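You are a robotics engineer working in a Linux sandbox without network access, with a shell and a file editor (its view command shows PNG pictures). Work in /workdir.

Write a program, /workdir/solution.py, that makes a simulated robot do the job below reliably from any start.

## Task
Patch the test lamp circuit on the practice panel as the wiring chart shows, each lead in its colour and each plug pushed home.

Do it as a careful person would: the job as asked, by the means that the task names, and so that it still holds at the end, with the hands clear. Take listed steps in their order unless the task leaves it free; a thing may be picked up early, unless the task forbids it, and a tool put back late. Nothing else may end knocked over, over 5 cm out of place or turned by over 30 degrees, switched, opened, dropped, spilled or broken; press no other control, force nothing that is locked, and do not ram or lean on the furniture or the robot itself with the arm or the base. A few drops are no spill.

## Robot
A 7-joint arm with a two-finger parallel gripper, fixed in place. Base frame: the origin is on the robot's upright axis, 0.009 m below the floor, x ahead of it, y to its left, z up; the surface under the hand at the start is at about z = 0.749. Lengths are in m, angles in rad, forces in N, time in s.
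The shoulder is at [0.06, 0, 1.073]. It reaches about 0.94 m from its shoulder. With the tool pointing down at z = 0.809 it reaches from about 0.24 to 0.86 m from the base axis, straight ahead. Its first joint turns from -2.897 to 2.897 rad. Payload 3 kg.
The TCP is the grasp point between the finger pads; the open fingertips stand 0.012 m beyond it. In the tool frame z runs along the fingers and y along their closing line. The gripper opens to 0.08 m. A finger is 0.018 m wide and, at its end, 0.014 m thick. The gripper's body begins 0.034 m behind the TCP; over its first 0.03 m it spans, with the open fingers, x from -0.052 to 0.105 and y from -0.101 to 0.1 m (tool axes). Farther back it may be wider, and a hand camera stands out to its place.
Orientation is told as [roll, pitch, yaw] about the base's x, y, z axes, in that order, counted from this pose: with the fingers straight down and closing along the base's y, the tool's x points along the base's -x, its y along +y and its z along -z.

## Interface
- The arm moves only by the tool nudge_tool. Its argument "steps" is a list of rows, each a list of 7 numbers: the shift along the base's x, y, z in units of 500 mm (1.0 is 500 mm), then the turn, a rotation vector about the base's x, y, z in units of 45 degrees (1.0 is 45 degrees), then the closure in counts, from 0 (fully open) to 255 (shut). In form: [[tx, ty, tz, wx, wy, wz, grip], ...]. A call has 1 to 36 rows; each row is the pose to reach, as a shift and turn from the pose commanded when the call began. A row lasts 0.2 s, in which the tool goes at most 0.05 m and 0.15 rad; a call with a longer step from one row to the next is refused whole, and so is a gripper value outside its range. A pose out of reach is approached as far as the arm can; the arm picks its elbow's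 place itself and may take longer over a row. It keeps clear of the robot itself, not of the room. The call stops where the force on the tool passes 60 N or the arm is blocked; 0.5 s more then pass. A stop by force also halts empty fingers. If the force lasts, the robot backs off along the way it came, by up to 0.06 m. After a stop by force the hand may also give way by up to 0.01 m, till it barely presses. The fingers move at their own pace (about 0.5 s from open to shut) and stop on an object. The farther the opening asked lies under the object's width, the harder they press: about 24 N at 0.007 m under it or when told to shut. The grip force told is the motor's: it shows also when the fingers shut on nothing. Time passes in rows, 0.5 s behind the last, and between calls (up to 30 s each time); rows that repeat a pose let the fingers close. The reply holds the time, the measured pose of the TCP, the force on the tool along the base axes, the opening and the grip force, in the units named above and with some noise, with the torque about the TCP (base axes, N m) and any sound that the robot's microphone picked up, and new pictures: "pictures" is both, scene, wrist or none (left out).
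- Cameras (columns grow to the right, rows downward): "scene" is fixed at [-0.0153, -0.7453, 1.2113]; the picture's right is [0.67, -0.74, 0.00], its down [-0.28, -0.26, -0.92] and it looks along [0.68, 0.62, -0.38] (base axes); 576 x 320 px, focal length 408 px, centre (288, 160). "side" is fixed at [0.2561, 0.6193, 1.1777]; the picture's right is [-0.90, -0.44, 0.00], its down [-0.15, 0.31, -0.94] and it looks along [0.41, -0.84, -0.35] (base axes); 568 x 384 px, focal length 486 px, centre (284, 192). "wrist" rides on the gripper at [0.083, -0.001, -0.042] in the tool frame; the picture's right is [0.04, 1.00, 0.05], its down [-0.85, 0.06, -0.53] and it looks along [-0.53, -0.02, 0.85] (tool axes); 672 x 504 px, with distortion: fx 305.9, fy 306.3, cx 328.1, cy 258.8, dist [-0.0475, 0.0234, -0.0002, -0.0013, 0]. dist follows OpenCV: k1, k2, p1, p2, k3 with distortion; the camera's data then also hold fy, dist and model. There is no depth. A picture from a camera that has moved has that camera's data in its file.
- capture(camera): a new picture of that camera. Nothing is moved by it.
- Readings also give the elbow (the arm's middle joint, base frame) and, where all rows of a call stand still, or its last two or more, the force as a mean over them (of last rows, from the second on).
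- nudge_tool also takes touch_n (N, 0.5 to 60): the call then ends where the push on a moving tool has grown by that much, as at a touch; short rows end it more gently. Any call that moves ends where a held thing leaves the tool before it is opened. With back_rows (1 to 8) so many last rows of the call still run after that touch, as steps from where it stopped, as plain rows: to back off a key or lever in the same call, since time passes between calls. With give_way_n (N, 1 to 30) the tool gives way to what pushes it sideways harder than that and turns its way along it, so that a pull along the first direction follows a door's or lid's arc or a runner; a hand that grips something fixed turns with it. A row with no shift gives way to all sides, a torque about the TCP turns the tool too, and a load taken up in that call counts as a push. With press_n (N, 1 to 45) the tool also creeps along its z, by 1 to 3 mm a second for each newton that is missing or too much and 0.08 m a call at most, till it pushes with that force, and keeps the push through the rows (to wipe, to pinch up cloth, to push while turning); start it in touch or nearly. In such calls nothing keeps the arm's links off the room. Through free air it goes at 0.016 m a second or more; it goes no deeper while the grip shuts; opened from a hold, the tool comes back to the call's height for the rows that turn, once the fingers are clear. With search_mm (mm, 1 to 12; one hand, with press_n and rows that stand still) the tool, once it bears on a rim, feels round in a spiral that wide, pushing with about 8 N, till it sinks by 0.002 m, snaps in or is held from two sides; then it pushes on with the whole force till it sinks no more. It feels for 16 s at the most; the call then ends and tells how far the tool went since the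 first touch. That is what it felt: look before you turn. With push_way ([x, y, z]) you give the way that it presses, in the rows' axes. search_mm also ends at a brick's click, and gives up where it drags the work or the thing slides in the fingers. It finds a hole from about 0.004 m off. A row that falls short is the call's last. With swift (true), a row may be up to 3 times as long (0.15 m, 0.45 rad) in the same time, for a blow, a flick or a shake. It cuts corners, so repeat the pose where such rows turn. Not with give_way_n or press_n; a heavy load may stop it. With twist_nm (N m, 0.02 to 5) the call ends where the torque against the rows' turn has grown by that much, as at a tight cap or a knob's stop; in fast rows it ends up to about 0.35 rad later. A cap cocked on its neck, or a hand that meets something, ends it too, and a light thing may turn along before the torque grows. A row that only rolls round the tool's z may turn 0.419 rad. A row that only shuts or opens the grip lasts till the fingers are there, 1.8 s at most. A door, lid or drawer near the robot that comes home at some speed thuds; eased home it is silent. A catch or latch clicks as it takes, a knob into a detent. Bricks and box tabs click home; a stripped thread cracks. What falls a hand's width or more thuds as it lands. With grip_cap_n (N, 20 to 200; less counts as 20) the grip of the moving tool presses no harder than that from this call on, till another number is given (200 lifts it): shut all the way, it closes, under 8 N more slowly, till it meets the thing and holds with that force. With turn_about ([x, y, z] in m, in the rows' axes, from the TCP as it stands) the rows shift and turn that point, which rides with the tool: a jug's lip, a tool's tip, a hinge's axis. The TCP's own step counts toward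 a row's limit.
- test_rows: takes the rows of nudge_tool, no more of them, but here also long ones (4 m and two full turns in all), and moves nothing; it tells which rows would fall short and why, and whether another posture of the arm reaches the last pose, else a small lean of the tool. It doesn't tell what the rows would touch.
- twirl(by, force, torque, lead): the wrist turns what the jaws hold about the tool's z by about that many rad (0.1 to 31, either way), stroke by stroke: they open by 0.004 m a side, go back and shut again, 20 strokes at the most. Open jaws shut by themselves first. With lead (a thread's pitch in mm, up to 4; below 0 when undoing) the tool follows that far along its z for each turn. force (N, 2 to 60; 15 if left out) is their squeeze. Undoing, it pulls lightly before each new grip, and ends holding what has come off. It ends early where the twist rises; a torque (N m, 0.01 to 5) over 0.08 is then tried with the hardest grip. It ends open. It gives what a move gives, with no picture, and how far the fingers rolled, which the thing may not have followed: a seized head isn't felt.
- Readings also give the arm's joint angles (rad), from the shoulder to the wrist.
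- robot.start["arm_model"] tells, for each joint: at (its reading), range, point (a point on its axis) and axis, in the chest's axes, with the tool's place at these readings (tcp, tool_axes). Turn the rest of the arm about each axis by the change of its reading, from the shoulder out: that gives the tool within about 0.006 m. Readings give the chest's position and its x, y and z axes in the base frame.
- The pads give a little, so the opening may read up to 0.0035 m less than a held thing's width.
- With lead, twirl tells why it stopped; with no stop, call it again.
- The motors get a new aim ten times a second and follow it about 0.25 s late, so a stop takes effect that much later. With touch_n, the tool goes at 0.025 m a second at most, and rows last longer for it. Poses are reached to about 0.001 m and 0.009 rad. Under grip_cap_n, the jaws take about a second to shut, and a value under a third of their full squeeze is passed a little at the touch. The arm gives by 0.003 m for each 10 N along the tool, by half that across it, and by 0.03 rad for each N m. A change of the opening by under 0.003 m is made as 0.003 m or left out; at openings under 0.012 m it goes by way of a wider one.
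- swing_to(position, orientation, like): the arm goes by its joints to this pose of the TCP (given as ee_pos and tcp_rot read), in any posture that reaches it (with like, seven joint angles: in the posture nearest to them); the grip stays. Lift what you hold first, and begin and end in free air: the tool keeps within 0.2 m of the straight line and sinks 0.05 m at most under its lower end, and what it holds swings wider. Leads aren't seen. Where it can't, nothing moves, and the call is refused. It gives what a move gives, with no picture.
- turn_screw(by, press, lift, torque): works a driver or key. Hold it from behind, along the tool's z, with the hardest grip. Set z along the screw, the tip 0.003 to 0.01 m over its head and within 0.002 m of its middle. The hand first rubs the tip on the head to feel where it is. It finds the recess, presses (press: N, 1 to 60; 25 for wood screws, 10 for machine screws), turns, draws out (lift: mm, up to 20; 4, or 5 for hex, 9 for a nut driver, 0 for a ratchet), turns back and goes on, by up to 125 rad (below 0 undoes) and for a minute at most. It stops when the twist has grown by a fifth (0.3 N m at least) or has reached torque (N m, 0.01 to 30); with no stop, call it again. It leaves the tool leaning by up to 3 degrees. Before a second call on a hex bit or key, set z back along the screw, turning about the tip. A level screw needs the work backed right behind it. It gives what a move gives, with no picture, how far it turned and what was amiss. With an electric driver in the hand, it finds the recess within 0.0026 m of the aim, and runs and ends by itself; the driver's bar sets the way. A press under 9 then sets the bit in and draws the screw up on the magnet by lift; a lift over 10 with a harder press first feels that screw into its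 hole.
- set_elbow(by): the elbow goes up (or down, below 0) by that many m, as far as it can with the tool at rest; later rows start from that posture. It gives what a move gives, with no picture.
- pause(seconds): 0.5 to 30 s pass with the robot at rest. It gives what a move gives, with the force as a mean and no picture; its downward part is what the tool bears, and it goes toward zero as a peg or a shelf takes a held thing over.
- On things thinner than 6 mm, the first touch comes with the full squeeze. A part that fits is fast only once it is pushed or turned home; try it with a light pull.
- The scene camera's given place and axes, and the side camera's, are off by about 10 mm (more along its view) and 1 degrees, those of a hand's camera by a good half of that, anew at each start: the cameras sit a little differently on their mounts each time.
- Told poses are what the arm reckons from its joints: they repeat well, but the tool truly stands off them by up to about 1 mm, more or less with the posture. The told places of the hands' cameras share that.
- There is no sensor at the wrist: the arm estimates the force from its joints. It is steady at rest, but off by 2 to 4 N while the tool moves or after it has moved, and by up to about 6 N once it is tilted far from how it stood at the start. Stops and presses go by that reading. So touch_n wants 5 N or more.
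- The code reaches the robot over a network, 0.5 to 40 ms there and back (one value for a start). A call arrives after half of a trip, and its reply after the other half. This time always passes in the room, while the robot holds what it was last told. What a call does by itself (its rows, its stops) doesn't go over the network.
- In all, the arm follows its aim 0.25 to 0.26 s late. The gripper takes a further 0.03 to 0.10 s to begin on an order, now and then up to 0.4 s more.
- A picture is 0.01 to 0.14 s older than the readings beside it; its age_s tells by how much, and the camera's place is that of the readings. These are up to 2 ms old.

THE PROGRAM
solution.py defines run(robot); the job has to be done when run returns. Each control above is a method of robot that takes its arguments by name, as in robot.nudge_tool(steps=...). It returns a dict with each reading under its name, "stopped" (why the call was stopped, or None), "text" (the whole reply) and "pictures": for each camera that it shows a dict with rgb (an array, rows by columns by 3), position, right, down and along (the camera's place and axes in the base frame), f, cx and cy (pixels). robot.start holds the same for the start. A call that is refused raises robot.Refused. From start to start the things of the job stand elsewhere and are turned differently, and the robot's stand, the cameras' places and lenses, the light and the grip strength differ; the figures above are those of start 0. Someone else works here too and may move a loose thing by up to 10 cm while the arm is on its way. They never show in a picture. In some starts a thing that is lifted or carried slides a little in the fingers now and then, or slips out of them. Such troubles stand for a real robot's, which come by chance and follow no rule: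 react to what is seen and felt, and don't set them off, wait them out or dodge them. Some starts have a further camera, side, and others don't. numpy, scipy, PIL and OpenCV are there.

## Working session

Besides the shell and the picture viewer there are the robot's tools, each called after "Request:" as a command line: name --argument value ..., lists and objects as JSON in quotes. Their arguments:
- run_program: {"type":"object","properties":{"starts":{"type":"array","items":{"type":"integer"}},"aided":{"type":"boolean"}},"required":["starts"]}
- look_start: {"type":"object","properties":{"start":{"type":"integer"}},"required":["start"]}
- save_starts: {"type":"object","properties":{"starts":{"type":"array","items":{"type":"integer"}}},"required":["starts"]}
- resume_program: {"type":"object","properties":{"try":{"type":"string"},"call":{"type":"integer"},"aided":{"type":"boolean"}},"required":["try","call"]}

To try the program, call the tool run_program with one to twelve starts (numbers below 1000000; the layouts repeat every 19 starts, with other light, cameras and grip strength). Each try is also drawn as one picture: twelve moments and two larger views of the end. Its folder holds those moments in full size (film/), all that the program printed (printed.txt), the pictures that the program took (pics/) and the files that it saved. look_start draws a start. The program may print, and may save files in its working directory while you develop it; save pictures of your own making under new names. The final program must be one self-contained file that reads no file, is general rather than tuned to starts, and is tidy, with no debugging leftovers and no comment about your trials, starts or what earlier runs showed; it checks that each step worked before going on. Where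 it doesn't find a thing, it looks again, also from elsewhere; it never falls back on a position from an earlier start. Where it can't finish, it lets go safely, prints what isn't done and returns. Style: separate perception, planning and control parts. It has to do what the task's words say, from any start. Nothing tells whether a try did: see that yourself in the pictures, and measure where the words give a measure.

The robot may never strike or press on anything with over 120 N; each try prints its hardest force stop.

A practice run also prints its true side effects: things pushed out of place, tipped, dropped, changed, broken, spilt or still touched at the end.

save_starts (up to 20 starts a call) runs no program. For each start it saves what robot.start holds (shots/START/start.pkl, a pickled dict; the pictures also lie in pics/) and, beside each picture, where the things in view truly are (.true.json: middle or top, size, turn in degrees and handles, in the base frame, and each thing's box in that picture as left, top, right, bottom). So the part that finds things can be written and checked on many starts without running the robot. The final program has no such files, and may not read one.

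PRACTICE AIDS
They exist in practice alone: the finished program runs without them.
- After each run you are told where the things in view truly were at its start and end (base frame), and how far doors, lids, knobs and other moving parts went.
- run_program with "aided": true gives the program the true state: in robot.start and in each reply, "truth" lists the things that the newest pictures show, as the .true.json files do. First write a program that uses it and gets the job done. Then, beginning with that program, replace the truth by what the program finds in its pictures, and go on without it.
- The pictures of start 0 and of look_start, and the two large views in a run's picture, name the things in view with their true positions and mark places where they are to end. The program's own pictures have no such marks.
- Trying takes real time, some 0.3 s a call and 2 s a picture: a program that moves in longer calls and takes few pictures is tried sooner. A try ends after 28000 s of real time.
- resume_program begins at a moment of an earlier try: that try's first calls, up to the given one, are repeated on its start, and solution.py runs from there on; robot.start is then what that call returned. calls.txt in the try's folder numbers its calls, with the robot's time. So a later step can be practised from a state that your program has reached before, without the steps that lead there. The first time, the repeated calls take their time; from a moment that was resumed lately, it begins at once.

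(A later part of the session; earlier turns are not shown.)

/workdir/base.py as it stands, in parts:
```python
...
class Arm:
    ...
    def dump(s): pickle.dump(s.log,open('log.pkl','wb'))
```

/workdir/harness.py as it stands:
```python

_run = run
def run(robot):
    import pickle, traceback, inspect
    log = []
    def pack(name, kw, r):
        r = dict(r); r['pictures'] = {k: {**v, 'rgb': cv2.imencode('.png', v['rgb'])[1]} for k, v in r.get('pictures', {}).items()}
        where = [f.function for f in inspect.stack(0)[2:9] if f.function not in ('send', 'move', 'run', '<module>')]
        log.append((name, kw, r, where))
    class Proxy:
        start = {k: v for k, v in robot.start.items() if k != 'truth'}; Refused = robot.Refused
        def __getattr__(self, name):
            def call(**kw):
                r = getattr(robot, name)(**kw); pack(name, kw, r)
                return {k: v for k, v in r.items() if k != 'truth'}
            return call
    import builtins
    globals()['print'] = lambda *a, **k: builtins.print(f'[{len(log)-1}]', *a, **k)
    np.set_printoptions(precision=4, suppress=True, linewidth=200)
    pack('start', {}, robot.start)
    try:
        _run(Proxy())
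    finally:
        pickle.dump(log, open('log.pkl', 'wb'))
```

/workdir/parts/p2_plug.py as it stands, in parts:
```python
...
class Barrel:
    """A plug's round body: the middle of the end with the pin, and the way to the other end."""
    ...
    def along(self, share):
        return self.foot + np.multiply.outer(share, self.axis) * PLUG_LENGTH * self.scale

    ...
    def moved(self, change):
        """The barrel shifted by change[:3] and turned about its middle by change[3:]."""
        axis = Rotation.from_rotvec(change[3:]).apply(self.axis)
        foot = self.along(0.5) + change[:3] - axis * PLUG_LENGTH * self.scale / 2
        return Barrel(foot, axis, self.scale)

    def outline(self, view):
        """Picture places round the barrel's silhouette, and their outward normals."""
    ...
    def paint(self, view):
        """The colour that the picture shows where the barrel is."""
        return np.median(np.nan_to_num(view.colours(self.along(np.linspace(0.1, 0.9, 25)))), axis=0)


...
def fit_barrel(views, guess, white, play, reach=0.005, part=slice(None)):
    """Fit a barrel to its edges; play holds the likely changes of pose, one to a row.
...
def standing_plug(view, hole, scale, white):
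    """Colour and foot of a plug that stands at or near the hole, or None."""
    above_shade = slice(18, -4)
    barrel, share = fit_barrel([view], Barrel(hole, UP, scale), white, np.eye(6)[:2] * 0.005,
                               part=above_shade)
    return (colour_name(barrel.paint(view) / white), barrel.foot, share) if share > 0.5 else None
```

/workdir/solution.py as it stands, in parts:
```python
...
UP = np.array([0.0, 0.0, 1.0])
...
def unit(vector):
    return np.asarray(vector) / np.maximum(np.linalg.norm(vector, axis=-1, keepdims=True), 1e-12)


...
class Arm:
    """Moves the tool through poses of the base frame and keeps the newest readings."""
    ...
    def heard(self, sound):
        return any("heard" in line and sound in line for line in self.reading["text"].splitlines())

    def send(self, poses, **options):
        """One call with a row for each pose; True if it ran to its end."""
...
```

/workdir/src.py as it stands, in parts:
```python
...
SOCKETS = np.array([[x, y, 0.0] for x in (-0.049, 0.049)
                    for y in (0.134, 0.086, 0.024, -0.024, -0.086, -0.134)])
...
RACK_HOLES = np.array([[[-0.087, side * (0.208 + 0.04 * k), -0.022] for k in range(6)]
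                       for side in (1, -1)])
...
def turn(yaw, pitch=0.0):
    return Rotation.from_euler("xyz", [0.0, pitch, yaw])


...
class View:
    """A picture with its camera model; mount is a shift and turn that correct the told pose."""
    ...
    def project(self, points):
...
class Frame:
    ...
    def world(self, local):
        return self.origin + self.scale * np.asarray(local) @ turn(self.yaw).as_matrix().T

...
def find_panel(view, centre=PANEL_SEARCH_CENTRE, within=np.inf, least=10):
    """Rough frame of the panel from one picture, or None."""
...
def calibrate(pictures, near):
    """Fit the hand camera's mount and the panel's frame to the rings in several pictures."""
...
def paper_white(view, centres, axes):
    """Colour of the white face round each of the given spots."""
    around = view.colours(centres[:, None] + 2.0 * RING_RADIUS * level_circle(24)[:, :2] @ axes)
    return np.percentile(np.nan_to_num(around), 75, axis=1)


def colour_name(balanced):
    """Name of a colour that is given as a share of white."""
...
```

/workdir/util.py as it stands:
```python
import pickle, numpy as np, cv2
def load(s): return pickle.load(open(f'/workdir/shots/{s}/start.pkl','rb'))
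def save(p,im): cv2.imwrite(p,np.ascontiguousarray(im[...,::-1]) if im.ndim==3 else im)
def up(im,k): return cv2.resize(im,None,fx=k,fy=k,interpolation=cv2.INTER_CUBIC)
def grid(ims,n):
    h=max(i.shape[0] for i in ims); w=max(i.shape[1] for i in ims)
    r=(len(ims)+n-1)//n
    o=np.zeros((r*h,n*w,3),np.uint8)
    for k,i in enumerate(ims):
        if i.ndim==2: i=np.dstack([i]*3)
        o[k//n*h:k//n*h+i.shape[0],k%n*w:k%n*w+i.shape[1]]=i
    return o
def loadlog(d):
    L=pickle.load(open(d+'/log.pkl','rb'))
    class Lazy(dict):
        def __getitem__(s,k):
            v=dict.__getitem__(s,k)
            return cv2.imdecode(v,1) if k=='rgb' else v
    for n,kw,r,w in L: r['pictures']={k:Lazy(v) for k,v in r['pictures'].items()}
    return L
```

View /workdir/v/f2.png

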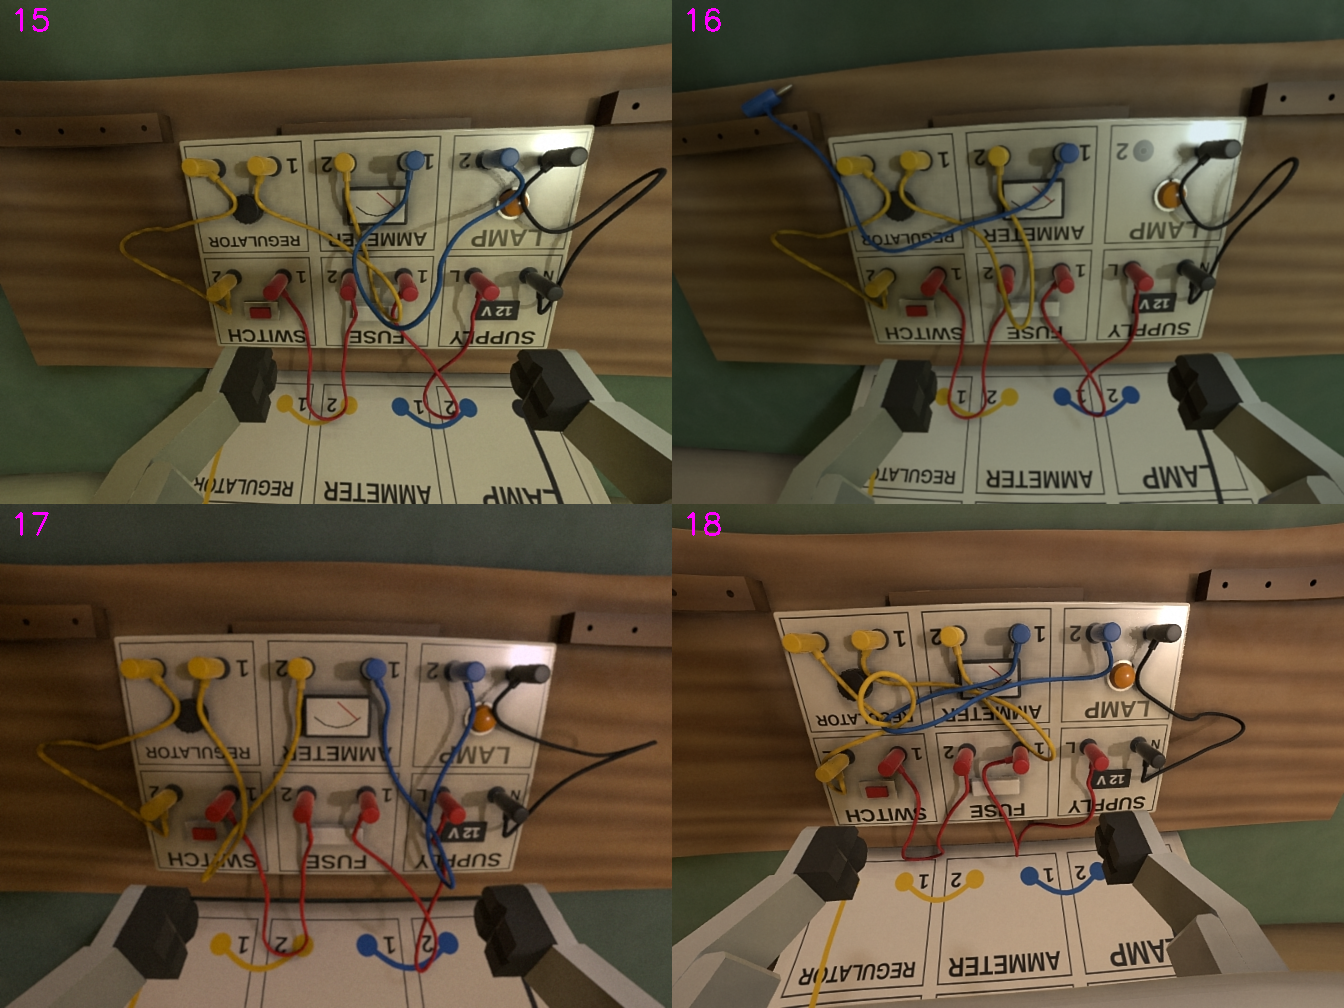

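```bash
cd /workdir; cat > exp2.py <<'E'

def run(robot):
    arm=Arm(robot); arm.closure=255.
    p0,A0=arm.position,arm.attitude
    def show(t): print(t,'cmd',(arm.aim-p0)*1e3,'pos',(arm.position-p0)*1e3,'rot',(arm.attitude*A0.inv()).as_rotvec(),'F',arm.force,'T',arm.reading['torque'],arm.heard('snap'))
    for k in range(1,5):
        arm.send([(p0-UP*.003*k,A0)]*4); show('open')
    arm.send([(p0,A0)]*4); show('back')
    out=unit(np.r_[p0[:2]-[.06,0],0])
    for k in range(1,14):
        d=arm.force*[1,1,0]*.00015
        arm.send([(arm.aim-UP*.0015+d,A0)]*4); show('fb')
        if arm.heard('snap'): break
E
cat parts/p[0-4]*.py exp2.py harness.py > solution.py; sed -n 10,20p runs/005_start15/calls.txt | cut -c1-200
```

```text
10 26.2 s nudge_tool
11 27.1 s nudge_tool
12 28.4 s nudge_tool
13 31.5 s nudge_tool
14 33.1 s nudge_tool
15 35.0 s nudge_tool
16 51.9 s nudge_tool
17 53.0 s nudge_tool
18 54.1 s nudge_tool
19 56.1 s nudge_tool
20 57.8 s nudge_tool
```

Request:
resume_program --try "005_start15" --call 16

```text
start 15: the program ran to its end; ended at 76 s after 18 calls; force stops 0; side effects: pp red2 a is still touched; picture: runs/006_start15/film.png
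truly, at the start (base frame, m): red patch lead middle [0.588, 0.267, 0.773]; red patch plug middle [0.499, 0.245, 0.789], turned -86.0 degrees; red patch plug middle [0.495, 0.285, 0.789], turned -86.0 degrees; red patch lead middle [0.64, -0.248, 0.773]; red patch plug middle [0.548, -0.244, 0.789], turned -82.0 degrees; red patch plug middle [0.552, -0.284, 0.789], turned -83.0 degrees; yellow patch lead middle [0.594, 0.202, 0.773]; yellow patch plug middle [0.507, 0.166, 0.789], turned -82.0 degrees; yellow patch plug middle [0.503, 0.206, 0.789], turned -82.0 degrees; yellow patch lead middle [0.657, -0.413, 0.773]; yellow patch plug middle [0.564, -0.402, 0.789], turned -84.0 degrees; yellow patch plug middle [0.568, -0.442, 0.789], turned -84.0 degrees; blue patch lead middle [0.647, -0.325, 0.773]; blue patch plug middle [0.556, -0.323, 0.789], turned -83.0 degrees; blue patch plug middle [0.56, -0.363, 0.789], turned -82.0 degrees; black patch lead middle [0.579, 0.36, 0.773]
truly, at the end (base frame, m): red patch lead middle [0.588, 0.267, 0.773]; red patch plug middle [0.499, 0.245, 0.789], turned -86.0 degrees; red patch plug middle [0.495, 0.285, 0.789], turned -86.0 degrees; red patch lead middle [0.667, -0.169, 0.804]; red patch plug middle [0.664, -0.05, 0.816], turned -79.0 degrees; red patch plug middle [0.553, -0.283, 0.789], turned -47.0 degrees; yellow patch lead middle [0.594, 0.202, 0.773]; yellow patch plug middle [0.507, 0.166, 0.789], turned -82.0 degrees; yellow patch plug middle [0.503, 0.206, 0.789], turned -82.0 degrees; yellow patch lead middle [0.657, -0.413, 0.773]; yellow patch plug middle [0.564, -0.402, 0.789], turned -84.0 degrees; yellow patch plug middle [0.568, -0.442, 0.789], turned -84.0 degrees; blue patch lead middle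 [0.647, -0.325, 0.773]; blue patch plug middle [0.556, -0.323, 0.789], turned -83.0 degrees; blue patch plug middle [0.56, -0.363, 0.789], turned -82.0 degrees; black patch lead middle [0.579, 0.36, 0.773]
[1] open cmd [ 0.  0. -3.] pos [-0.2 -0.2 -4.2] rot [0. 0. 0.] F [-0.48 -2.13  8.51] T [0.08, 0.08, 0.1] False
[2] open cmd [ 0.  0. -6.] pos [-0.1 -0.2 -4.5] rot [0. 0. 0.] F [-1.85 -2.11 12.48] T [0.09, 0.15, 0.09] False
[3] open cmd [ 0.  0. -9.] pos [ 0.  -0.2 -5.3] rot [0. 0. 0.] F [-4.11 -1.65 17.97] T [0.04, 0.22, 0.11] False
[4] open cmd [  0.   0. -12.] pos [ 0.  -0.3 -5.7] rot [-0.0001  0.002  -0.    ] F [-6.13 -1.46 22.88] T [0.05, 0.3, 0.12] False
[5] back cmd [0. 0. 0.] pos [-0.2 -0.2 -5.3] rot [-0.0019 -0.0011 -0.    ] F [ 2.87 -2.4  -0.33] T [0.07, -0.06, 0.11] False
[6] fb cmd [ 0.4305 -0.36   -1.5   ] pos [ 0.  -0.3 -5.2] rot [-0.0001  0.002  -0.    ] F [ 0.59 -1.58  1.39] T [0.06, 0.09, 0.1] False
[7] fb cmd [ 0.519 -0.597 -3.   ] pos [ 0.1 -0.3 -5.2] rot [-0.0003  0.004   0.    ] F [-1.35 -1.42  5.52] T [0.09, 0.18, 0.1] False
[8] fb cmd [ 0.3165 -0.81   -4.5   ] pos [ 0.1 -0.3 -5.2] rot [-0.0003  0.004   0.    ] F [-2.34 -1.34  7.69] T [0.09, 0.2, 0.11] False
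[9] fb cmd [-0.0345 -1.011  -6.    ] pos [-0.1 -0.4 -5.2] rot [ 0.0021 -0.0008  0.    ] F [-0.64 -0.99 11.1 ] T [0.14, 0.14, 0.1] False
[10] fb cmd [-0.1305 -1.1595 -7.5   ] pos [-0.1 -0.4 -5.2] rot [ 0.0021 -0.0008  0.    ] F [-1.16 -0.92 13.12] T [0.16, 0.16, 0.1] False
[11] fb cmd [-0.3045 -1.2975 -9.    ] pos [ 0.  -0.4 -5.4] rot [ 0.0021 -0.0008  0.    ] F [-2.51 -0.8  16.89] T [0.15, 0.19, 0.1] False
[12] fb cmd [ -0.681   -1.4175 -10.5   ] pos [ 0.  -0.4 -5.6] rot [ 0.0021 -0.0008  0.    ] F [-3.52 -0.65 19.03] T [0.16, 0.24, 0.1] False
[13] fb cmd [ -1.209  -1.515 -12.   ] pos [-0.1 -0.6 -5.8] rot [ 0.0032 -0.0028  0.    ] F [-3.06  1.11 20.77] T [0.22, 0.19, 0.1] False
[14] fb cmd [ -1.668   -1.3485 -13.5   ] pos [-0.4 -0.4 -5.9] rot [ 0.0035 -0.0068  0.    ] F [-1.69  0.65 22.27] T [0.16, 0.14, 0.11] False
[15] fb cmd [ -1.9215  -1.251  -15.    ] pos [-0.4 -0.5 -6.3] rot [ 0.0035 -0.0068  0.    ] F [-2.85  0.73 26.08] T [0.17, 0.19, 0.11] False
[16] fb cmd [ -2.349   -1.1415 -16.5   ] pos [-0.2 -0.6 -6.5] rot [ 0.0035 -0.0068  0.    ] F [-3.77  0.87 28.24] T [0.15, 0.23, 0.11] False
[17] fb cmd [ -2.9145  -1.011  -18.    ] pos [-0.3 -0.5 -6.6] rot [ 0.0027 -0.0088  0.    ] F [-2.26 -0.12 29.69] T [0.15, 0.18, 0.11] False
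[18] fb cmd [ -3.2535  -1.029  -19.5   ] pos [-0.3 -0.6 -6.8] rot [ 0.0027 -0.0088  0.    ] F [-2.7  -0.11 31.54] T [0.16, 0.2, 0.12] False
```

```bash
cd /workdir; cat > exp2.py <<'E'

def run(robot):
    arm=Arm(robot); arm.closure=255.
    p0,A0=arm.position,arm.attitude
    def show(t): print(t,'cmd',(arm.aim-p0)*1e3,'pos',(arm.position-p0)*1e3,'rot',(arm.attitude*A0.inv()).as_rotvec(),'F',arm.force,'T',arm.reading['torque'],arm.heard('snap'),arm.reading['stopped'])
    print(A0.as_rotvec())
    arm.send([(p0+np.array([-.0032,-.001,-.0195])*min(k/5,1),A0) for k in range(1,9)]); show('ff')
    for k in range(1,14):
        d=arm.force*[1,1,0]*.0002+[-.0002,0,0]
        arm.send([(arm.aim-UP*.0015+d,A0)]*3); show('fb')
        if arm.heard('snap') or arm.reading['stopped']: break
E
cat parts/p[0-4]*.py exp2.py harness.py > solution.py
```

```text
(no output)
```

Request:
resume_program --try "005_start15" --call 16

```text
start 15: the program ran to its end; ended at 69 s after 14 calls; force stops 0; side effects: pp red2 a is still touched; picture: runs/007_start15/film.png
truly, at the start (base frame, m): red patch lead middle [0.588, 0.267, 0.773]; red patch plug middle [0.499, 0.245, 0.789], turned -86.0 degrees; red patch plug middle [0.495, 0.285, 0.789], turned -86.0 degrees; red patch lead middle [0.64, -0.248, 0.773]; red patch plug middle [0.548, -0.244, 0.789], turned -82.0 degrees; red patch plug middle [0.552, -0.284, 0.789], turned -83.0 degrees; yellow patch lead middle [0.594, 0.202, 0.773]; yellow patch plug middle [0.507, 0.166, 0.789], turned -82.0 degrees; yellow patch plug middle [0.503, 0.206, 0.789], turned -82.0 degrees; yellow patch lead middle [0.657, -0.413, 0.773]; yellow patch plug middle [0.564, -0.402, 0.789], turned -84.0 degrees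; yellow patch plug middle [0.568, -0.442, 0.789], turned -84.0 degrees; blue patch lead middle [0.647, -0.325, 0.773]; blue patch plug middle [0.556, -0.323, 0.789], turned -83.0 degrees; blue patch plug middle [0.56, -0.363, 0.789], turned -82.0 degrees; black patch lead middle [0.579, 0.36, 0.773]
truly, at the end (base frame, m): red patch lead middle [0.588, 0.267, 0.773]; red patch plug middle [0.499, 0.245, 0.789], turned -86.0 degrees; red patch plug middle [0.495, 0.285, 0.789], turned -86.0 degrees; red patch lead middle [0.667, -0.169, 0.804]; red patch plug middle [0.664, -0.05, 0.812], turned -79.0 degrees; red patch plug middle [0.553, -0.283, 0.789], turned -47.0 degrees; yellow patch lead middle [0.594, 0.202, 0.773]; yellow patch plug middle [0.507, 0.166, 0.789], turned -82.0 degrees; yellow patch plug middle [0.503, 0.206, 0.789], turned -82.0 degrees; yellow patch lead middle [0.657, -0.413, 0.773]; yellow patch plug middle [0.564, -0.402, 0.789], turned -84.0 degrees; yellow patch plug middle [0.568, -0.442, 0.789], turned -84.0 degrees; blue patch lead middle [0.647, -0.325, 0.773]; blue patch plug middle [0.556, -0.323, 0.789], turned -83.0 degrees; blue patch plug middle [0.56, -0.363, 0.789], turned -82.0 degrees; black patch lead middle [0.579, 0.36, 0.773]
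[0] [ 0.0001 -0.004   0.075 ]
[1] ff cmd [ -3.2  -1.  -19.5] pos [ -0.7  -0.5 -11.2] rot [ 0.0029 -0.0118  0.    ] F [-1.15  0.57 25.49] T [0.11, -0.17, 0.14] True None
[2] fb cmd [ -3.63   -0.886 -21.   ] pos [ -0.7  -0.6 -11.2] rot [ 0.0029 -0.0118  0.    ] F [-1.86  0.86 26.73] T [0.11, -0.15, 0.13] False None
[3] fb cmd [ -4.202  -0.714 -22.5  ] pos [ -0.8  -0.6 -11.2] rot [ 0.0033 -0.0168  0.    ] F [ 0.26  1.52 29.95] T [0.12, -0.17, 0.13] False None
[4] fb cmd [ -4.35  -0.41 -24.  ] pos [ -0.9  -0.6 -11.2] rot [ 0.0033 -0.0168  0.    ] F [-2.13  0.29 32.39] T [0.12, -0.17, 0.13] False None
[5] fb cmd [ -4.976  -0.352 -25.5  ] pos [ -0.9  -0.6 -11.2] rot [ 0.0034 -0.0188 -0.002 ] F [-1.46 -0.64 36.  ] T [0.12, -0.13, 0.12] False None
[6] fb cmd [ -5.468  -0.48  -27.   ] pos [ -1.   -0.7 -11.2] rot [ 0.0036 -0.0208  0.    ] F [-0.77  0.83 37.75] T [0.12, -0.16, 0.13] False None
[7] fb cmd [ -5.822  -0.314 -28.5  ] pos [ -1.   -0.7 -11.2] rot [ 0.0036 -0.0208  0.    ] F [-2.61  1.11 42.01] T [0.12, -0.13, 0.13] False None
[8] fb cmd [ -6.544  -0.092 -30.   ] pos [ -1.   -0.7 -11.2] rot [ 0.0036 -0.0208  0.    ] F [-0.61  0.   43.27] T [0.11, -0.07, 0.13] False None
[9] fb cmd [ -6.866  -0.092 -31.5  ] pos [ -1.   -0.7 -11.3] rot [ 0.0016 -0.0209 -0.002 ] F [-2.32  0.23 47.65] T [0.09, -0.02, 0.13] False None
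[10] fb cmd [ -7.53   -0.046 -33.   ] pos [ -1.   -0.7 -11.3] rot [ 0.0016 -0.0209 -0.002 ] F [-0.38 -0.83 48.89] T [0.09, 0.03, 0.13] False None
[11] fb cmd [ -7.806  -0.212 -34.5  ] pos [ -1.   -0.7 -11.3] rot [ 0.0016 -0.0219 -0.002 ] F [-0.4   0.8  52.84] T [0.05, 0.08, 0.13] False None
[12] fb cmd [ -8.086  -0.052 -36.   ] pos [ -1.1  -0.7 -11.3] rot [ 0.0016 -0.0219 -0.002 ] F [-1.32  0.9  55.  ] T [0.06, 0.09, 0.14] False None
[13] fb cmd [ -8.55    0.128 -37.5  ] pos [ -1.1  -0.7 -11.4] rot [-0.0001 -0.0261 -0.002 ] F [-0.45 -0.17 58.26] T [0.05, 0.02, 0.13] False None
[14] fb cmd [ -8.84    0.094 -39.   ] pos [ -1.   -0.7 -12. ] rot [ 0.0021 -0.0279 -0.002 ] F [-1.5   0.03 59.41] T [0.02, -0.05, 0.13] False None
```

```bash
cd /workdir; cat > tr.py <<'E'
from util import *
import sys
d,name=sys.argv[1],sys.argv[2]
L=loadlog(d); last=None
a=int(sys.argv[3]) if len(sys.argv)>3 else 0
for i,(n,kw,r,w) in enumerate(L):
    if r.get('truth') and r['pictures'] and i>=a:
        t=[(x['centre'],x['yaw'],x['tilt']) for x in r['truth'] if x['name']==name+' patch plug']
        if t!=last and t: print(i,r['ee_pos'],r['gripper_width'],t)
        last=t
E
python3 tr.py runs/005_start14 blue 120; python3 tr.py runs/005_start16 blue 120;  python3 tr.py runs/005_start12 blue 120; tail -12 runs/005_start16/printed.txt | cut -c1-200
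```

```text
121 [0.547, -0.2208, 0.8904] 0.0232 [([0.464, -0.398, 0.782], -98.0, 0), ([0.455, -0.435, 0.782], -99.0, 0)]
127 [0.4832, -0.3241, 0.8863] 0.011 [([0.482, -0.324, 0.867], -98.0, 0), ([0.453, -0.436, 0.783], -75.0, 10)]
131 [0.4828, -0.3237, 0.8773] 0.0232 [([0.482, -0.323, 0.783], -104.0, 7), ([0.453, -0.436, 0.783], -75.0, 10)]
137 [0.4741, -0.3607, 0.8865] 0.011 [([0.482, -0.323, 0.783], -98.0, 7), ([0.472, -0.361, 0.868], -80.0, 6)]
141 [0.4739, -0.3607, 0.8775] 0.0232 [([0.482, -0.323, 0.783], -98.0, 7), ([0.472, -0.36, 0.784], -93.0, 7)]
147 [0.5721, -0.1199, 0.8863] 0.011 [([0.571, -0.12, 0.868], -98.0, 7), ([0.556, -0.327, 0.774], -55.0, 54)]
153 [0.5721, -0.1207, 0.8897] 0.0232 [([0.571, -0.12, 0.804], -94.0, 2), ([0.558, -0.329, 0.775], -69.0, 61)]
125 [0.5364, -0.2621, 0.8911] 0.023 [([0.469, -0.455, 0.78], -100.0, 0), ([0.462, -0.495, 0.78], -100.0, 0)]
131 [0.4796, -0.3759, 0.8843] 0.0116 [([0.481, -0.376, 0.864], -100.0, 0), ([0.461, -0.495, 0.78], -77.0, 4)]
135 [0.4798, -0.3756, 0.8761] 0.0226 [([0.479, -0.376, 0.78], -107.0, 7), ([0.462, -0.494, 0.78], -76.0, 0)]
141 [0.4738, -0.4157, 0.8843] 0.012 [([0.479, -0.375, 0.78], -111.0, 7), ([0.473, -0.415, 0.864], -74.0, 3)]
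146 [0.4713, -0.421, 0.8745] 0.023 [([0.48, -0.376, 0.78], -123.0, 0), ([0.445, -0.42, 0.763], -71.0, 74)]
152 [0.5535, -0.1532, 0.8847] 0.012 [([0.554, -0.153, 0.865], -123.0, 0), ([0.449, -0.399, 0.763], -3.0, 75)]
157 [0.5523, -0.1535, 0.8883] 0.023 [([0.553, -0.153, 0.803], -124.0, 0), ([0.449, -0.398, 0.763], -3.0, 75)]
120 [0.5994, 0.0107, 0.8929] 0.023 [([0.595, -0.19, 0.782], -76.0, 0), ([0.603, -0.229, 0.782], -69.0, 0)]
126 [0.583, -0.1133, 0.8881] 0.0115 [([0.581, -0.113, 0.867], -76.0, 0), ([0.603, -0.229, 0.782], -68.0, 0)]
130 [0.5824, -0.1133, 0.879] 0.0225 [([0.581, -0.113, 0.782], -81.0, 0), ([0.603, -0.23, 0.782], -65.0, 0)]
136 [0.581, 0.1175, 0.8876] 0.0115 [([0.58, -0.112, 0.783], -62.0, 10), ([0.58, 0.118, 0.867], -65.0, 0)]
141 [0.5812, 0.1165, 0.8932] 0.023 [([0.58, -0.112, 0.783], -62.0, 10), ([0.58, 0.117, 0.805], -66.0, 1)]
147 [0.5702, 0.1777, 0.888] 0.0118 [([0.568, 0.178, 0.867], -59.0, 6), ([0.58, 0.117, 0.805], -66.0, 0)]
154 [0.5739, 0.1761, 0.8832] 0.0232 [([0.568, 0.176, 0.809], -55.0, 0), ([0.579, 0.117, 0.805], -65.0, 0)]
[137] pick ('blue', array([-0.0022,  0.0002,  0.    ]), np.float64(0.88))
[143] rim [ 0.0003 -0.0007  0.0162] [ 0.  -0.4  1.7]
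[144]  of: [3.316, -3.665]
the tool went since the first touch: [-0.0029, -0.005, -0.0165]
chest position: [-0.0, 0.0001, 1.0731]
chest axes: [[1.0, 0.0, 0.0], [0.0, 1.0, 0.0], [0.0, 0.0, 1.0]]
stopped in row 5: it sank and bears again, or is held from two sides; the commanded pose is now the measured one
[148] pick ('blue', array([-0.0024, -0.0002,  0.    ]), np.float64(0.88))
[152] ring [-0.0003 -0.0004  0.    ]
[155] press 30 [0.0001 0.0002 0.0001] [-4.61  2.34 11.98] True
[159] pick None
[163] LOST None
```

```bash
cd /workdir; cat parts/p[0-4]*.py > src.py; cat > t7.py <<'E'
from util import *
from src import *
import os
np.set_printoptions(precision=1,suppress=True,linewidth=200)
def cal(s):
    f=f'v/cal{s}.pkl'
    L=loadlog(f'runs/005_start{s}')
    if os.path.exists(f): return (L,)+pickle.load(open(f,'rb'))
    n=int(open(f'runs/005_start{s}/printed.txt').read().split(']')[0][1:])
    pics=[dict(L[i][2]['pictures']['wrist'],rgb=L[i][2]['pictures']['wrist']['rgb']) for i in range(n-4,n+1)]
    F=find_panel(View(pics[0])); m,F=calibrate(pics,F.origin)
    w=np.median(paper_white(View(pics[0],m),F.world(SOCKETS),np.eye(3)[:2]),axis=0)
    pickle.dump((m,F,w,n),open(f,'wb')); return L,m,F,w,n
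if __name__=='__main__':
  for s in range(9,19): cal(s)
  L,m,F,w,n=cal(12)
  ims=[]
  for i in range(n+4,len(L)-1):
    r=L[i][2]
    if r['pictures'] and L[i+1][0] and r['gripper_width']>.02 and L[i+2][2]['gripper_width']<.015 if i+2<len(L) else False:
        v=View(r['pictures']['wrist'],m); c=v.project(np.array(r['ee_pos'])-UP*.05).astype(int)
        im=np.pad(v.rgb,((99,99),(99,99),(0,0)))[c[1]+99-60:c[1]+99+70,c[0]+99-60:c[0]+99+60]; ims.append(up(im,2))
        r=L[i+4][2]; v=View(r['pictures']['wrist'],m); c=v.project(np.array(r['ee_pos'])-UP*.02).astype(int)
        im=np.pad(v.rgb,((199,199),(199,199),(0,0)))[c[1]+199-130:c[1]+199+130,c[0]+199-120:c[0]+199+120]; ims.append(im)
  save('v/a.png',grid(ims,8))
E
python3 t7.py
```

```text
(no output)
```

View /workdir/v/a.png

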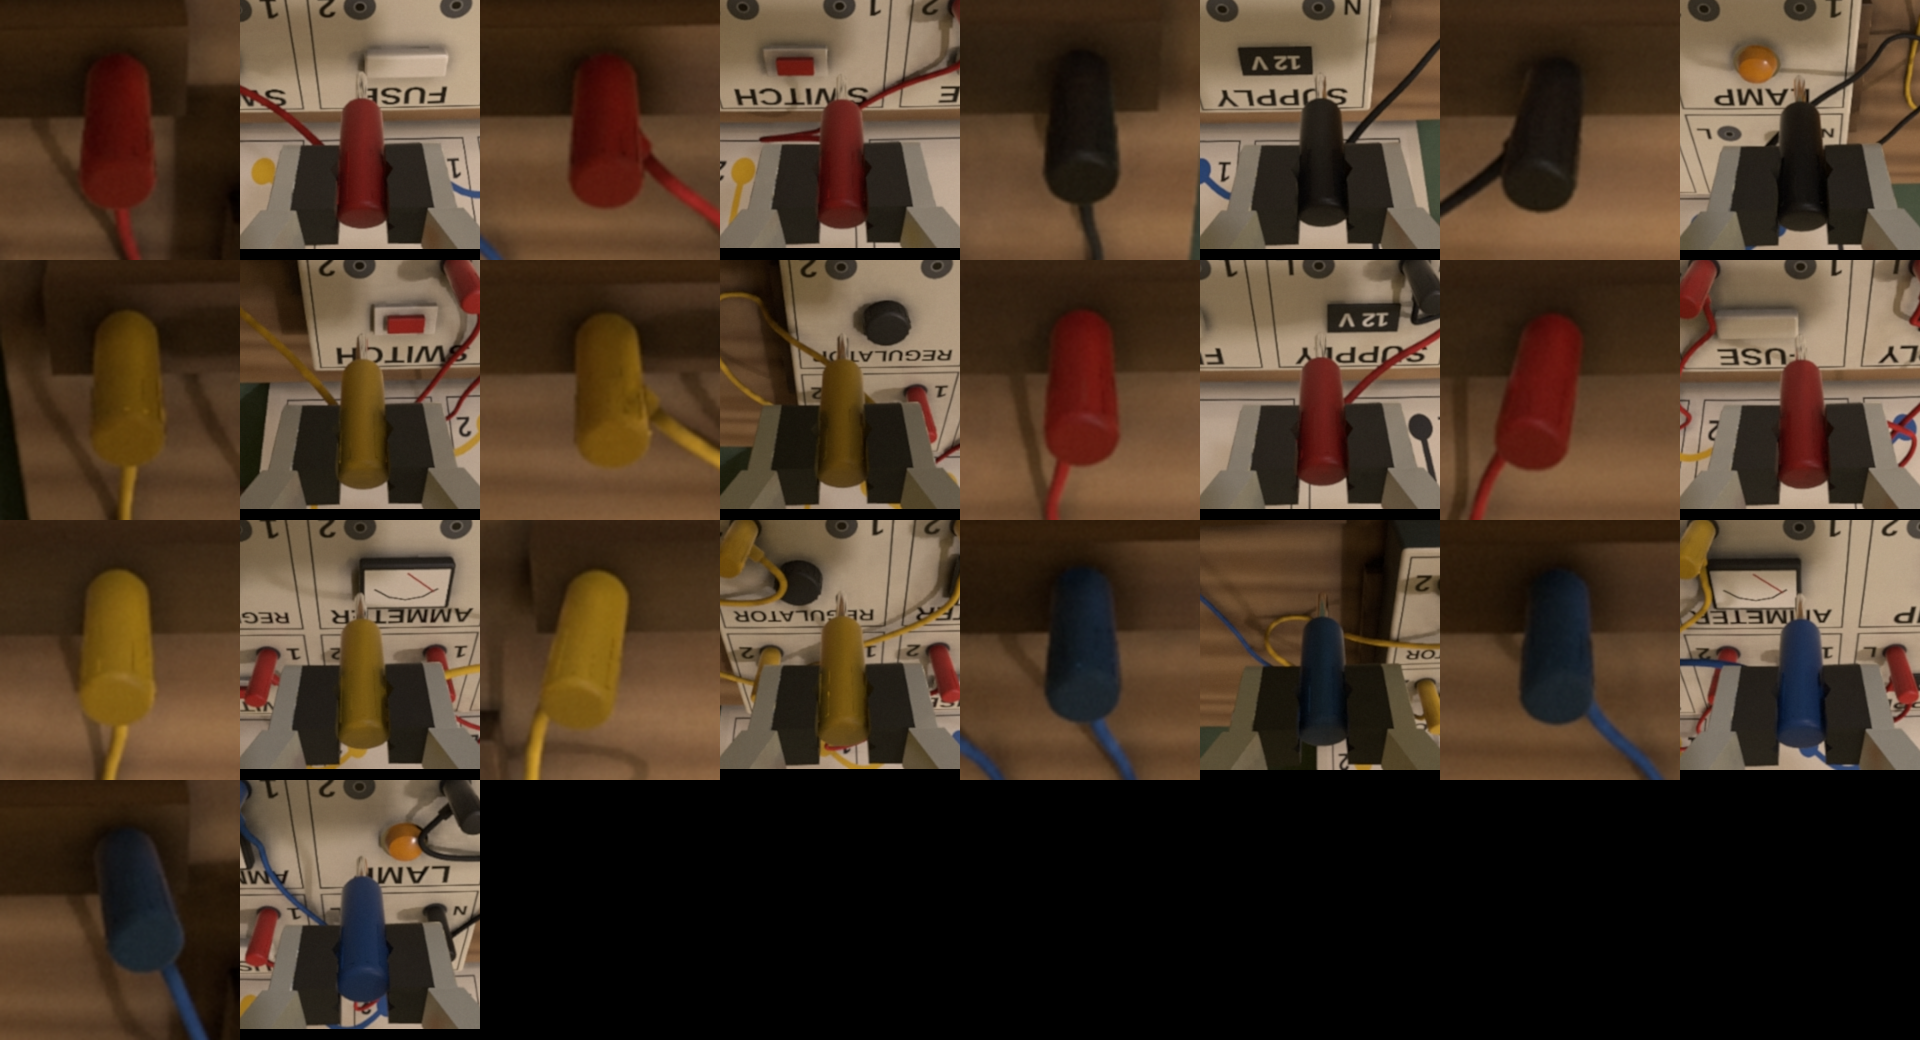

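```bash
cd /workdir; cat > t8.py <<'E'
from t7 import *
S=[]
for s in range(9,19):
    L,m,F,w,n=cal(s); B=turn(F.yaw); holes=[]
    for k,H in enumerate(RACK_HOLES):
        r=L[n+2+k][2]; v=View(r['pictures']['wrist'],m); H=F.world(H)
        P=[standing_plug(v,h,F.scale,w) for h in H]
        d=np.median([p[1]-h for p,h in zip(P,H) if p],axis=0); holes+=list(H+d)
        T=np.array([t['centre'] for t in r['truth'] if 'plug' in t['name']])
        C=H+d+UP*.008*F.scale
        e=[B.inv().apply(c-T[np.linalg.norm(T-c,axis=1).argmin()]) for c in C]
        e=[x for x in e if np.linalg.norm(x)<.01]
        sz=[t['foot_top_z'][1]-t['foot_top_z'][0] for t in r['truth'] if 'plug' in t['name']]
        print(s,k,'d',B.inv().apply(d)*1e3,'err',np.mean(e,0)*1e3,len(e),round(F.scale*48,1),np.mean(sz)*1e3)
    holes=np.array(holes)
    for i in range(n+4,len(L)-5):
        r=L[i][2]
        if r['pictures'] and r['gripper_width']>.02 and L[i+2][2]['gripper_width']<.015:
            h=holes[np.linalg.norm(holes[:,:2]-r['ee_pos'][:2],axis=1).argmin()]
            def near(r,p):
                c=[t for t in r['truth'] if 'plug' in t['name'] and np.linalg.norm(np.array(t['centre'])-p)<.015]
                return c[0] if c else None
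            q=L[i+4][2]
            S.append(dict(s=s,i=i,F=F,w=w,m=m,h=h,pre=dict(r['pictures']['wrist']),t=near(r,h+UP*.008),held=dict(q['pictures']['wrist']),ee=q['ee_pos'],rot=q['tcp_rot'],th=near(q,np.array(q['ee_pos'])-UP*.02),gz=L[i+2][2]['ee_pos']))
pickle.dump(S,open('v/S.pkl','wb'))
E
python3 t8.py
```

```text
9 0 d [-1.1 -0.2  0. ] err [0.2 0.5 1.6] 4 46.6 47.00000000000004
9 1 d [-1.6  1.3  0. ] err [0.1 0.7 1.6] 6 46.6 47.00000000000004
10 0 d [-1.   0.7  0. ] err [0.4 0.4 1. ] 4 45.4 46.00000000000004
10 1 d [-0.9  0.2  0. ] err [-0.  -0.2  1. ] 6 45.4 46.00000000000004
11 0 d [-0.8  1.1  0. ] err [0.1 0.3 1.2] 4 47.9 47.99999999999993
11 1 d [-1.5 -0.6  0. ] err [-0.   0.1  1.2] 6 47.9 47.99999999999993
12 0 d [-0.7  0.3  0. ] err [0.8 0.6 1.6] 4 47.1 47.00000000000004
12 1 d [-1.9  0.4  0. ] err [ 0.2 -0.5  1.6] 6 47.1 47.00000000000004
13 0 d [-1.7  0.1  0. ] err [-0.9  0.2  0.9] 4 45.6 46.00000000000004
13 1 d [-0.8  0.2  0. ] err [-0.4  0.7  0.9] 6 45.6 46.00000000000004
14 0 d [-0.5  0.3  0. ] err [-0.3  0.4  1.1] 4 45.5 45.00000000000004
14 1 d [-1.7  0.7  0. ] err [0.  0.6 1.1] 6 45.5 45.00000000000004
15 0 d [-2.  0.  0.] err [-1.   0.3  1.1] 4 47.7 47.99999999999993
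15 1 d [-0.   0.4  0. ] err [-0.1  0.1  1.1] 6 47.7 47.99999999999993
16 0 d [-1.5 -0.5  0. ] err [-1.  -0.1  0.5] 4 48.1 48.00000000000004
16 1 d [-1.   0.9  0. ] err [-0.5 -0.1  0.5] 6 48.1 48.00000000000004
17 0 d [-0.9  1.4  0. ] err [-0.1 -0.4  1.7] 4 44.5 45.00000000000004
17 1 d [-1.7 -0.5  0. ] err [-0.5 -0.5  1.7] 6 44.5 45.00000000000004
18 0 d [-1.1  0.8  0. ] err [-0.7  1.   0.3] 4 46.3 47.00000000000004
18 1 d [-1.6 -0.2  0. ] err [-0.4  0.7  0.3] 6 46.3 47.00000000000004
```

```bash
cd /workdir; cat > t9.py <<'E'
from t7 import *
S=pickle.load(open('v/S.pkl','rb'))
def V(p,m): return View(dict(p,rgb=cv2.imdecode(p['rgb'],1)),m)
ims=[]
for x in S:
    F=x['F']; s=F.scale; B=turn(F.yaw); v=V(x['pre'],x['m']); h=x['h']-UP*.001
    arm=0.024*s
    play=np.array([[arm,0,0,0,1,0],[0,-arm,0,1,0,0]])*.12
    play=np.vstack([play,np.eye(6)[:3]*.0005])
    best=max((fit_barrel([v],Barrel(h,UP,s).moved(np.array(a)@play[:2]),x['w'],play,reach=.003) for a in ((0,0),(1,0),(-1,0),(0,1),(0,-1))),key=lambda r:r[1])
    b,sh=best
    t=x['t']
    if t and (t['tilt']>0 or sh<.75 or x['i']%4==0): print(x['s'],x['i'],t['name'][:4],colour_name(b.paint(v)/x['w']),round(sh,2),'tilt',np.degrees(B.inv().apply(b.axis)[:2]),t['tilt'],'err',B.inv().apply(b.along(.25)-t['centre'])*1e3,'foot',B.inv().apply(b.foot-h)*1e3)
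    if sh<.8 or not t:
        c=v.project(h+UP*.016).astype(int); im=up(np.pad(v.rgb,((99,99),(99,99),(0,0)))[c[1]+99-55:c[1]+99+55,c[0]+99-45:c[0]+99+45],2)
        im=(255*(im/255)**.6).astype(np.uint8)
        for u in b.outline(v)[0]: cv2.circle(im,tuple(((u-c+[45,55])*2+.5).round().astype(int).tolist()),1,(0,255,0),-1)
        cv2.putText(im,f"{x['s']} {x['i']} {sh:.2f} {np.degrees(B.inv().apply(b.axis)[:2]).round().astype(int)}",(2,12),0,.4,(255,255,255)); ims.append(im)
save('v/a.png',grid(ims[:50],10))
E
time python3 t9.py
```

```text
9 84 red  red 0.96 tilt [-4.3  0.2] 0 err [1.4 0.3 0.6] foot [ 1.8 -0.4  0. ]
9 144 blue blue 0.98 tilt [-4.6  0.1] 0 err [1.3 0.9 0.6] foot [ 2.2 -0.3  0. ]
9 156 blue blue 0.93 tilt [-9.9  6.2] 9 err [ 1.8  0.9 -0.2] foot [1.6 0.6 0.4]
10 20 red  red 0.93 tilt [-4.8  0.6] 0 err [ 1.2 -0.6 -0. ] foot [2.  0.3 0. ]
10 66 yell yellow 0.96 tilt [-6.1  4. ] 4 err [ 0.2 -0.9  0.8] foot [ 1.9 -0.   0.9]
10 112 yell yellow 0.96 tilt [-5.7  0.2] 0 err [ 0.4 -0.6  0. ] foot [ 1.4 -1.1  0.1]
10 154 blue blue 0.95 tilt [-11.7  -2.9] 8 err [ 0.1 -0.9  1.4] foot [-0.1 -0.5  1.6]
11 20 red  red 0.93 tilt [ 0.1 -0.5] 0 err [ 4.  -0.3 -4.3] foot [ 4.6  0.8 -4.5]
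11 64 yell yellow 0.89 tilt [-8.5  4.5] 8 err [ 0.8 -0.  -0.5] foot [0.9 1.2 0.4]
11 86 red  red 0.93 tilt [-2.1 -0.1] 3 err [ 0.5 -0.4  0.1] foot [ 2.1 -0.7 -0.1]
11 110 yell yellow 0.91 tilt [-10.5   5.4] 9 err [ 0.8  0.2 -0.4] foot [0.2 0.7 0.6]
11 131 blue blue 0.91 tilt [-11.5  -4.4] 9 err [-1.6  0.1  1.6] foot [-1.3 -1.   2.6]
11 141 blue blue 0.91 tilt [-11.1   1.7] 7 err [ 0.4  0.4 -0.4] foot [0.6 0.8 0.6]
11 154 blue blue 0.93 tilt [-10.8   0.1] 6 err [-0.6  0.7  1.2] foot [-0.7  1.   2.1]
12 65 yell yellow 0.95 tilt [-6.5  1.5] 2 err [-0.1  0.   2.6] foot [1.  0.7 2. ]
12 76 red  red 1.0 tilt [-4.1 -0. ] 0 err [2.  0.5 0.6] foot [ 1.9  0.2 -0. ]
12 88 red  red 0.98 tilt [-3.6 -6.1] 7 err [ 2.2  0.3 -0.3] foot [ 1.7 -1.5  0.1]
12 100 yell yellow 0.95 tilt [-4.4  0. ] 0 err [2.1 0.7 0.9] foot [ 1.1 -0.2  0.3]
12 111 yell yellow 0.96 tilt [-2.3 -6.3] 7 err [ 1.9  0.3 -0.1] foot [ 1.4 -1.2  0.3]
12 132 blue blue 0.98 tilt [-4.6 -0.5] 0 err [1.  0.2 0.6] foot [ 1.5 -0.4 -0. ]
12 143 blue blue 0.98 tilt [-10.9   6.4] 10 err [0.1 0.2 2. ] foot [-0.3  1.1  2.5]
13 20 red  red 0.91 tilt [-5. -0.] 0 err [ 0.1 -0.   0.1] foot [2.  0.3 0.2]
13 64 yell yellow 0.89 tilt [-10.6   5.6] 8 err [-2.2  0.3  2.3] foot [-0.9  0.8  3.5]
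13 109 yell yellow 0.93 tilt [-13.1   4.2] 9 err [-2.3  0.3  3.2] foot [-1.6  0.6  4.5]
13 131 blue blue 0.91 tilt [-6.2 -1.6] 2 err [0.4 0.2 0.1] foot [ 0.7 -0.3  0.2]
13 141 blue blue 0.96 tilt [-12.2   1.2] 7 err [-2.   0.1  2.1] foot [-1.4  0.3  3.4]
13 153 blue blue 0.95 tilt [2.8 3.6] 8 err [ 1. -0. -2.] foot [2.8 0.7 0.1]
14 20 red  red 0.88 tilt [-5.8 -0.7] 0 err [-0.   0.5  0.2] foot [2.  0.4 0.1]
14 65 yell yellow 0.91 tilt [-12.5   5.1] 9 err [-2.3 -0.5  3.1] foot [-1.6  0.5  4.1]
14 88 red  red 0.93 tilt [-4.9 -0.9] 0 err [0.4 0.5 0.1] foot [ 2.4 -0.5 -0. ]
14 100 yell yellow 0.98 tilt [-4.4 -1.1] 0 err [ 0.3 -0.   0.2] foot [1.2 0.2 0. ]
14 111 yell yellow 0.91 tilt [-10.7   4. ] 9 err [ 0.2  0.4 -0.6] foot [0.6 0.9 0.4]
14 133 blue blue 0.86 tilt [-13.8  -5.7] 10 err [-1.3  0.1  2.9] foot [-1.6 -1.6  4. ]
14 143 blue blue 0.98 tilt [-10.5   1. ] 7 err [-0.8 -0.2  0.7] foot [-0.5  0.2  1.7]
15 74 yell yellow 0.93 tilt [-10.1   5.3] 8 err [-1.9 -0.4  3.5] foot [-1.   1.1  4.6]
15 100 red  red 0.95 tilt [-4.6 -0.7] 0 err [0.2 0.2 0.1] foot [ 2.6 -0.9  0. ]
15 126 yell yellow 0.91 tilt [-11.3   5.1] 10 err [-1.   0.4  1.6] foot [-0.2  0.8  2.7]
15 149 blue blue 0.91 tilt [-4.5 -1. ] 1 err [1.1 0.2 0.2] foot [0.9 0.1 0.2]
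15 159 blue blue 0.96 tilt [-10.2   5.7] 10 err [-0.1  0.5  1.2] foot [-0.7  1.   2.3]
15 172 blue blue 0.93 tilt [-10.8  -6.2] 10 err [-0.4  0.2  0.3] foot [-0.2 -1.2  1.5]
16 21 red  red 0.91 tilt [-6.1 -0.6] 1 err [ 0.2  0.1 -0.5] foot [2.2 1.  0. ]
16 68 yell yellow 0.91 tilt [-6.3  3.5] 5 err [-0.8 -0.   1.8] foot [1.2 1.1 2.4]
16 80 red  red 1.0 tilt [-4.4 -0.2] 0 err [ 0.6 -0.3 -0.5] foot [ 2.2 -0.   0.1]
16 92 red  red 0.95 tilt [-4.4 -0.3] 0 err [ 1.  -0.2 -0.5] foot [ 2.7 -0.6  0. ]
16 104 yell yellow 1.0 tilt [-4.5 -0.6] 0 err [ 1.  -0.2 -0.3] foot [1.6 0.2 0.3]
16 115 yell yellow 0.93 tilt [-11.1   5.3] 9 err [-0.5  0.3  0.9] foot [-0.1  1.2  2.6]
16 148 blue blue 0.93 tilt [-5.  -0.5] 0 err [-0.4 -0.   0.1] foot [0.5 0.  0.6]
17 60 yell yellow 1.0 tilt [-5.7 -0.2] 0 err [-0.6 -0.3  1.6] foot [ 0.5 -0.1  0.9]
17 72 yell yellow 0.93 tilt [-11.2   5.9] 8 err [-3.  -0.5  3.5] foot [-1.3  0.7  4. ]
17 98 red  red 0.98 tilt [-7.5 -6.3] 8 err [ 0.7 -0.8 -0.2] foot [ 0.8 -1.5  0.2]
17 124 yell yellow 0.96 tilt [-11.6  -5.9] 10 err [-1.1 -0.2  1.8] foot [-0.9 -1.6  2.2]
17 147 blue blue 0.91 tilt [-5.2 -0.8] 1 err [-0.5 -0.3  0.9] foot [ 0.2 -0.5  0.3]
17 160 blue blue 0.96 tilt [-4.8  6. ] 7 err [-0.3 -0.3  0.3] foot [1.7 1.1 1.7]
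18 118 yell yellow 0.96 tilt [-6.7  0.8] 1 err [-1.4  0.3  1.6] foot [-0.3 -1.3  2.4]
real	0m29.122s
user	0m29.239s
sys	0m0.068s
```

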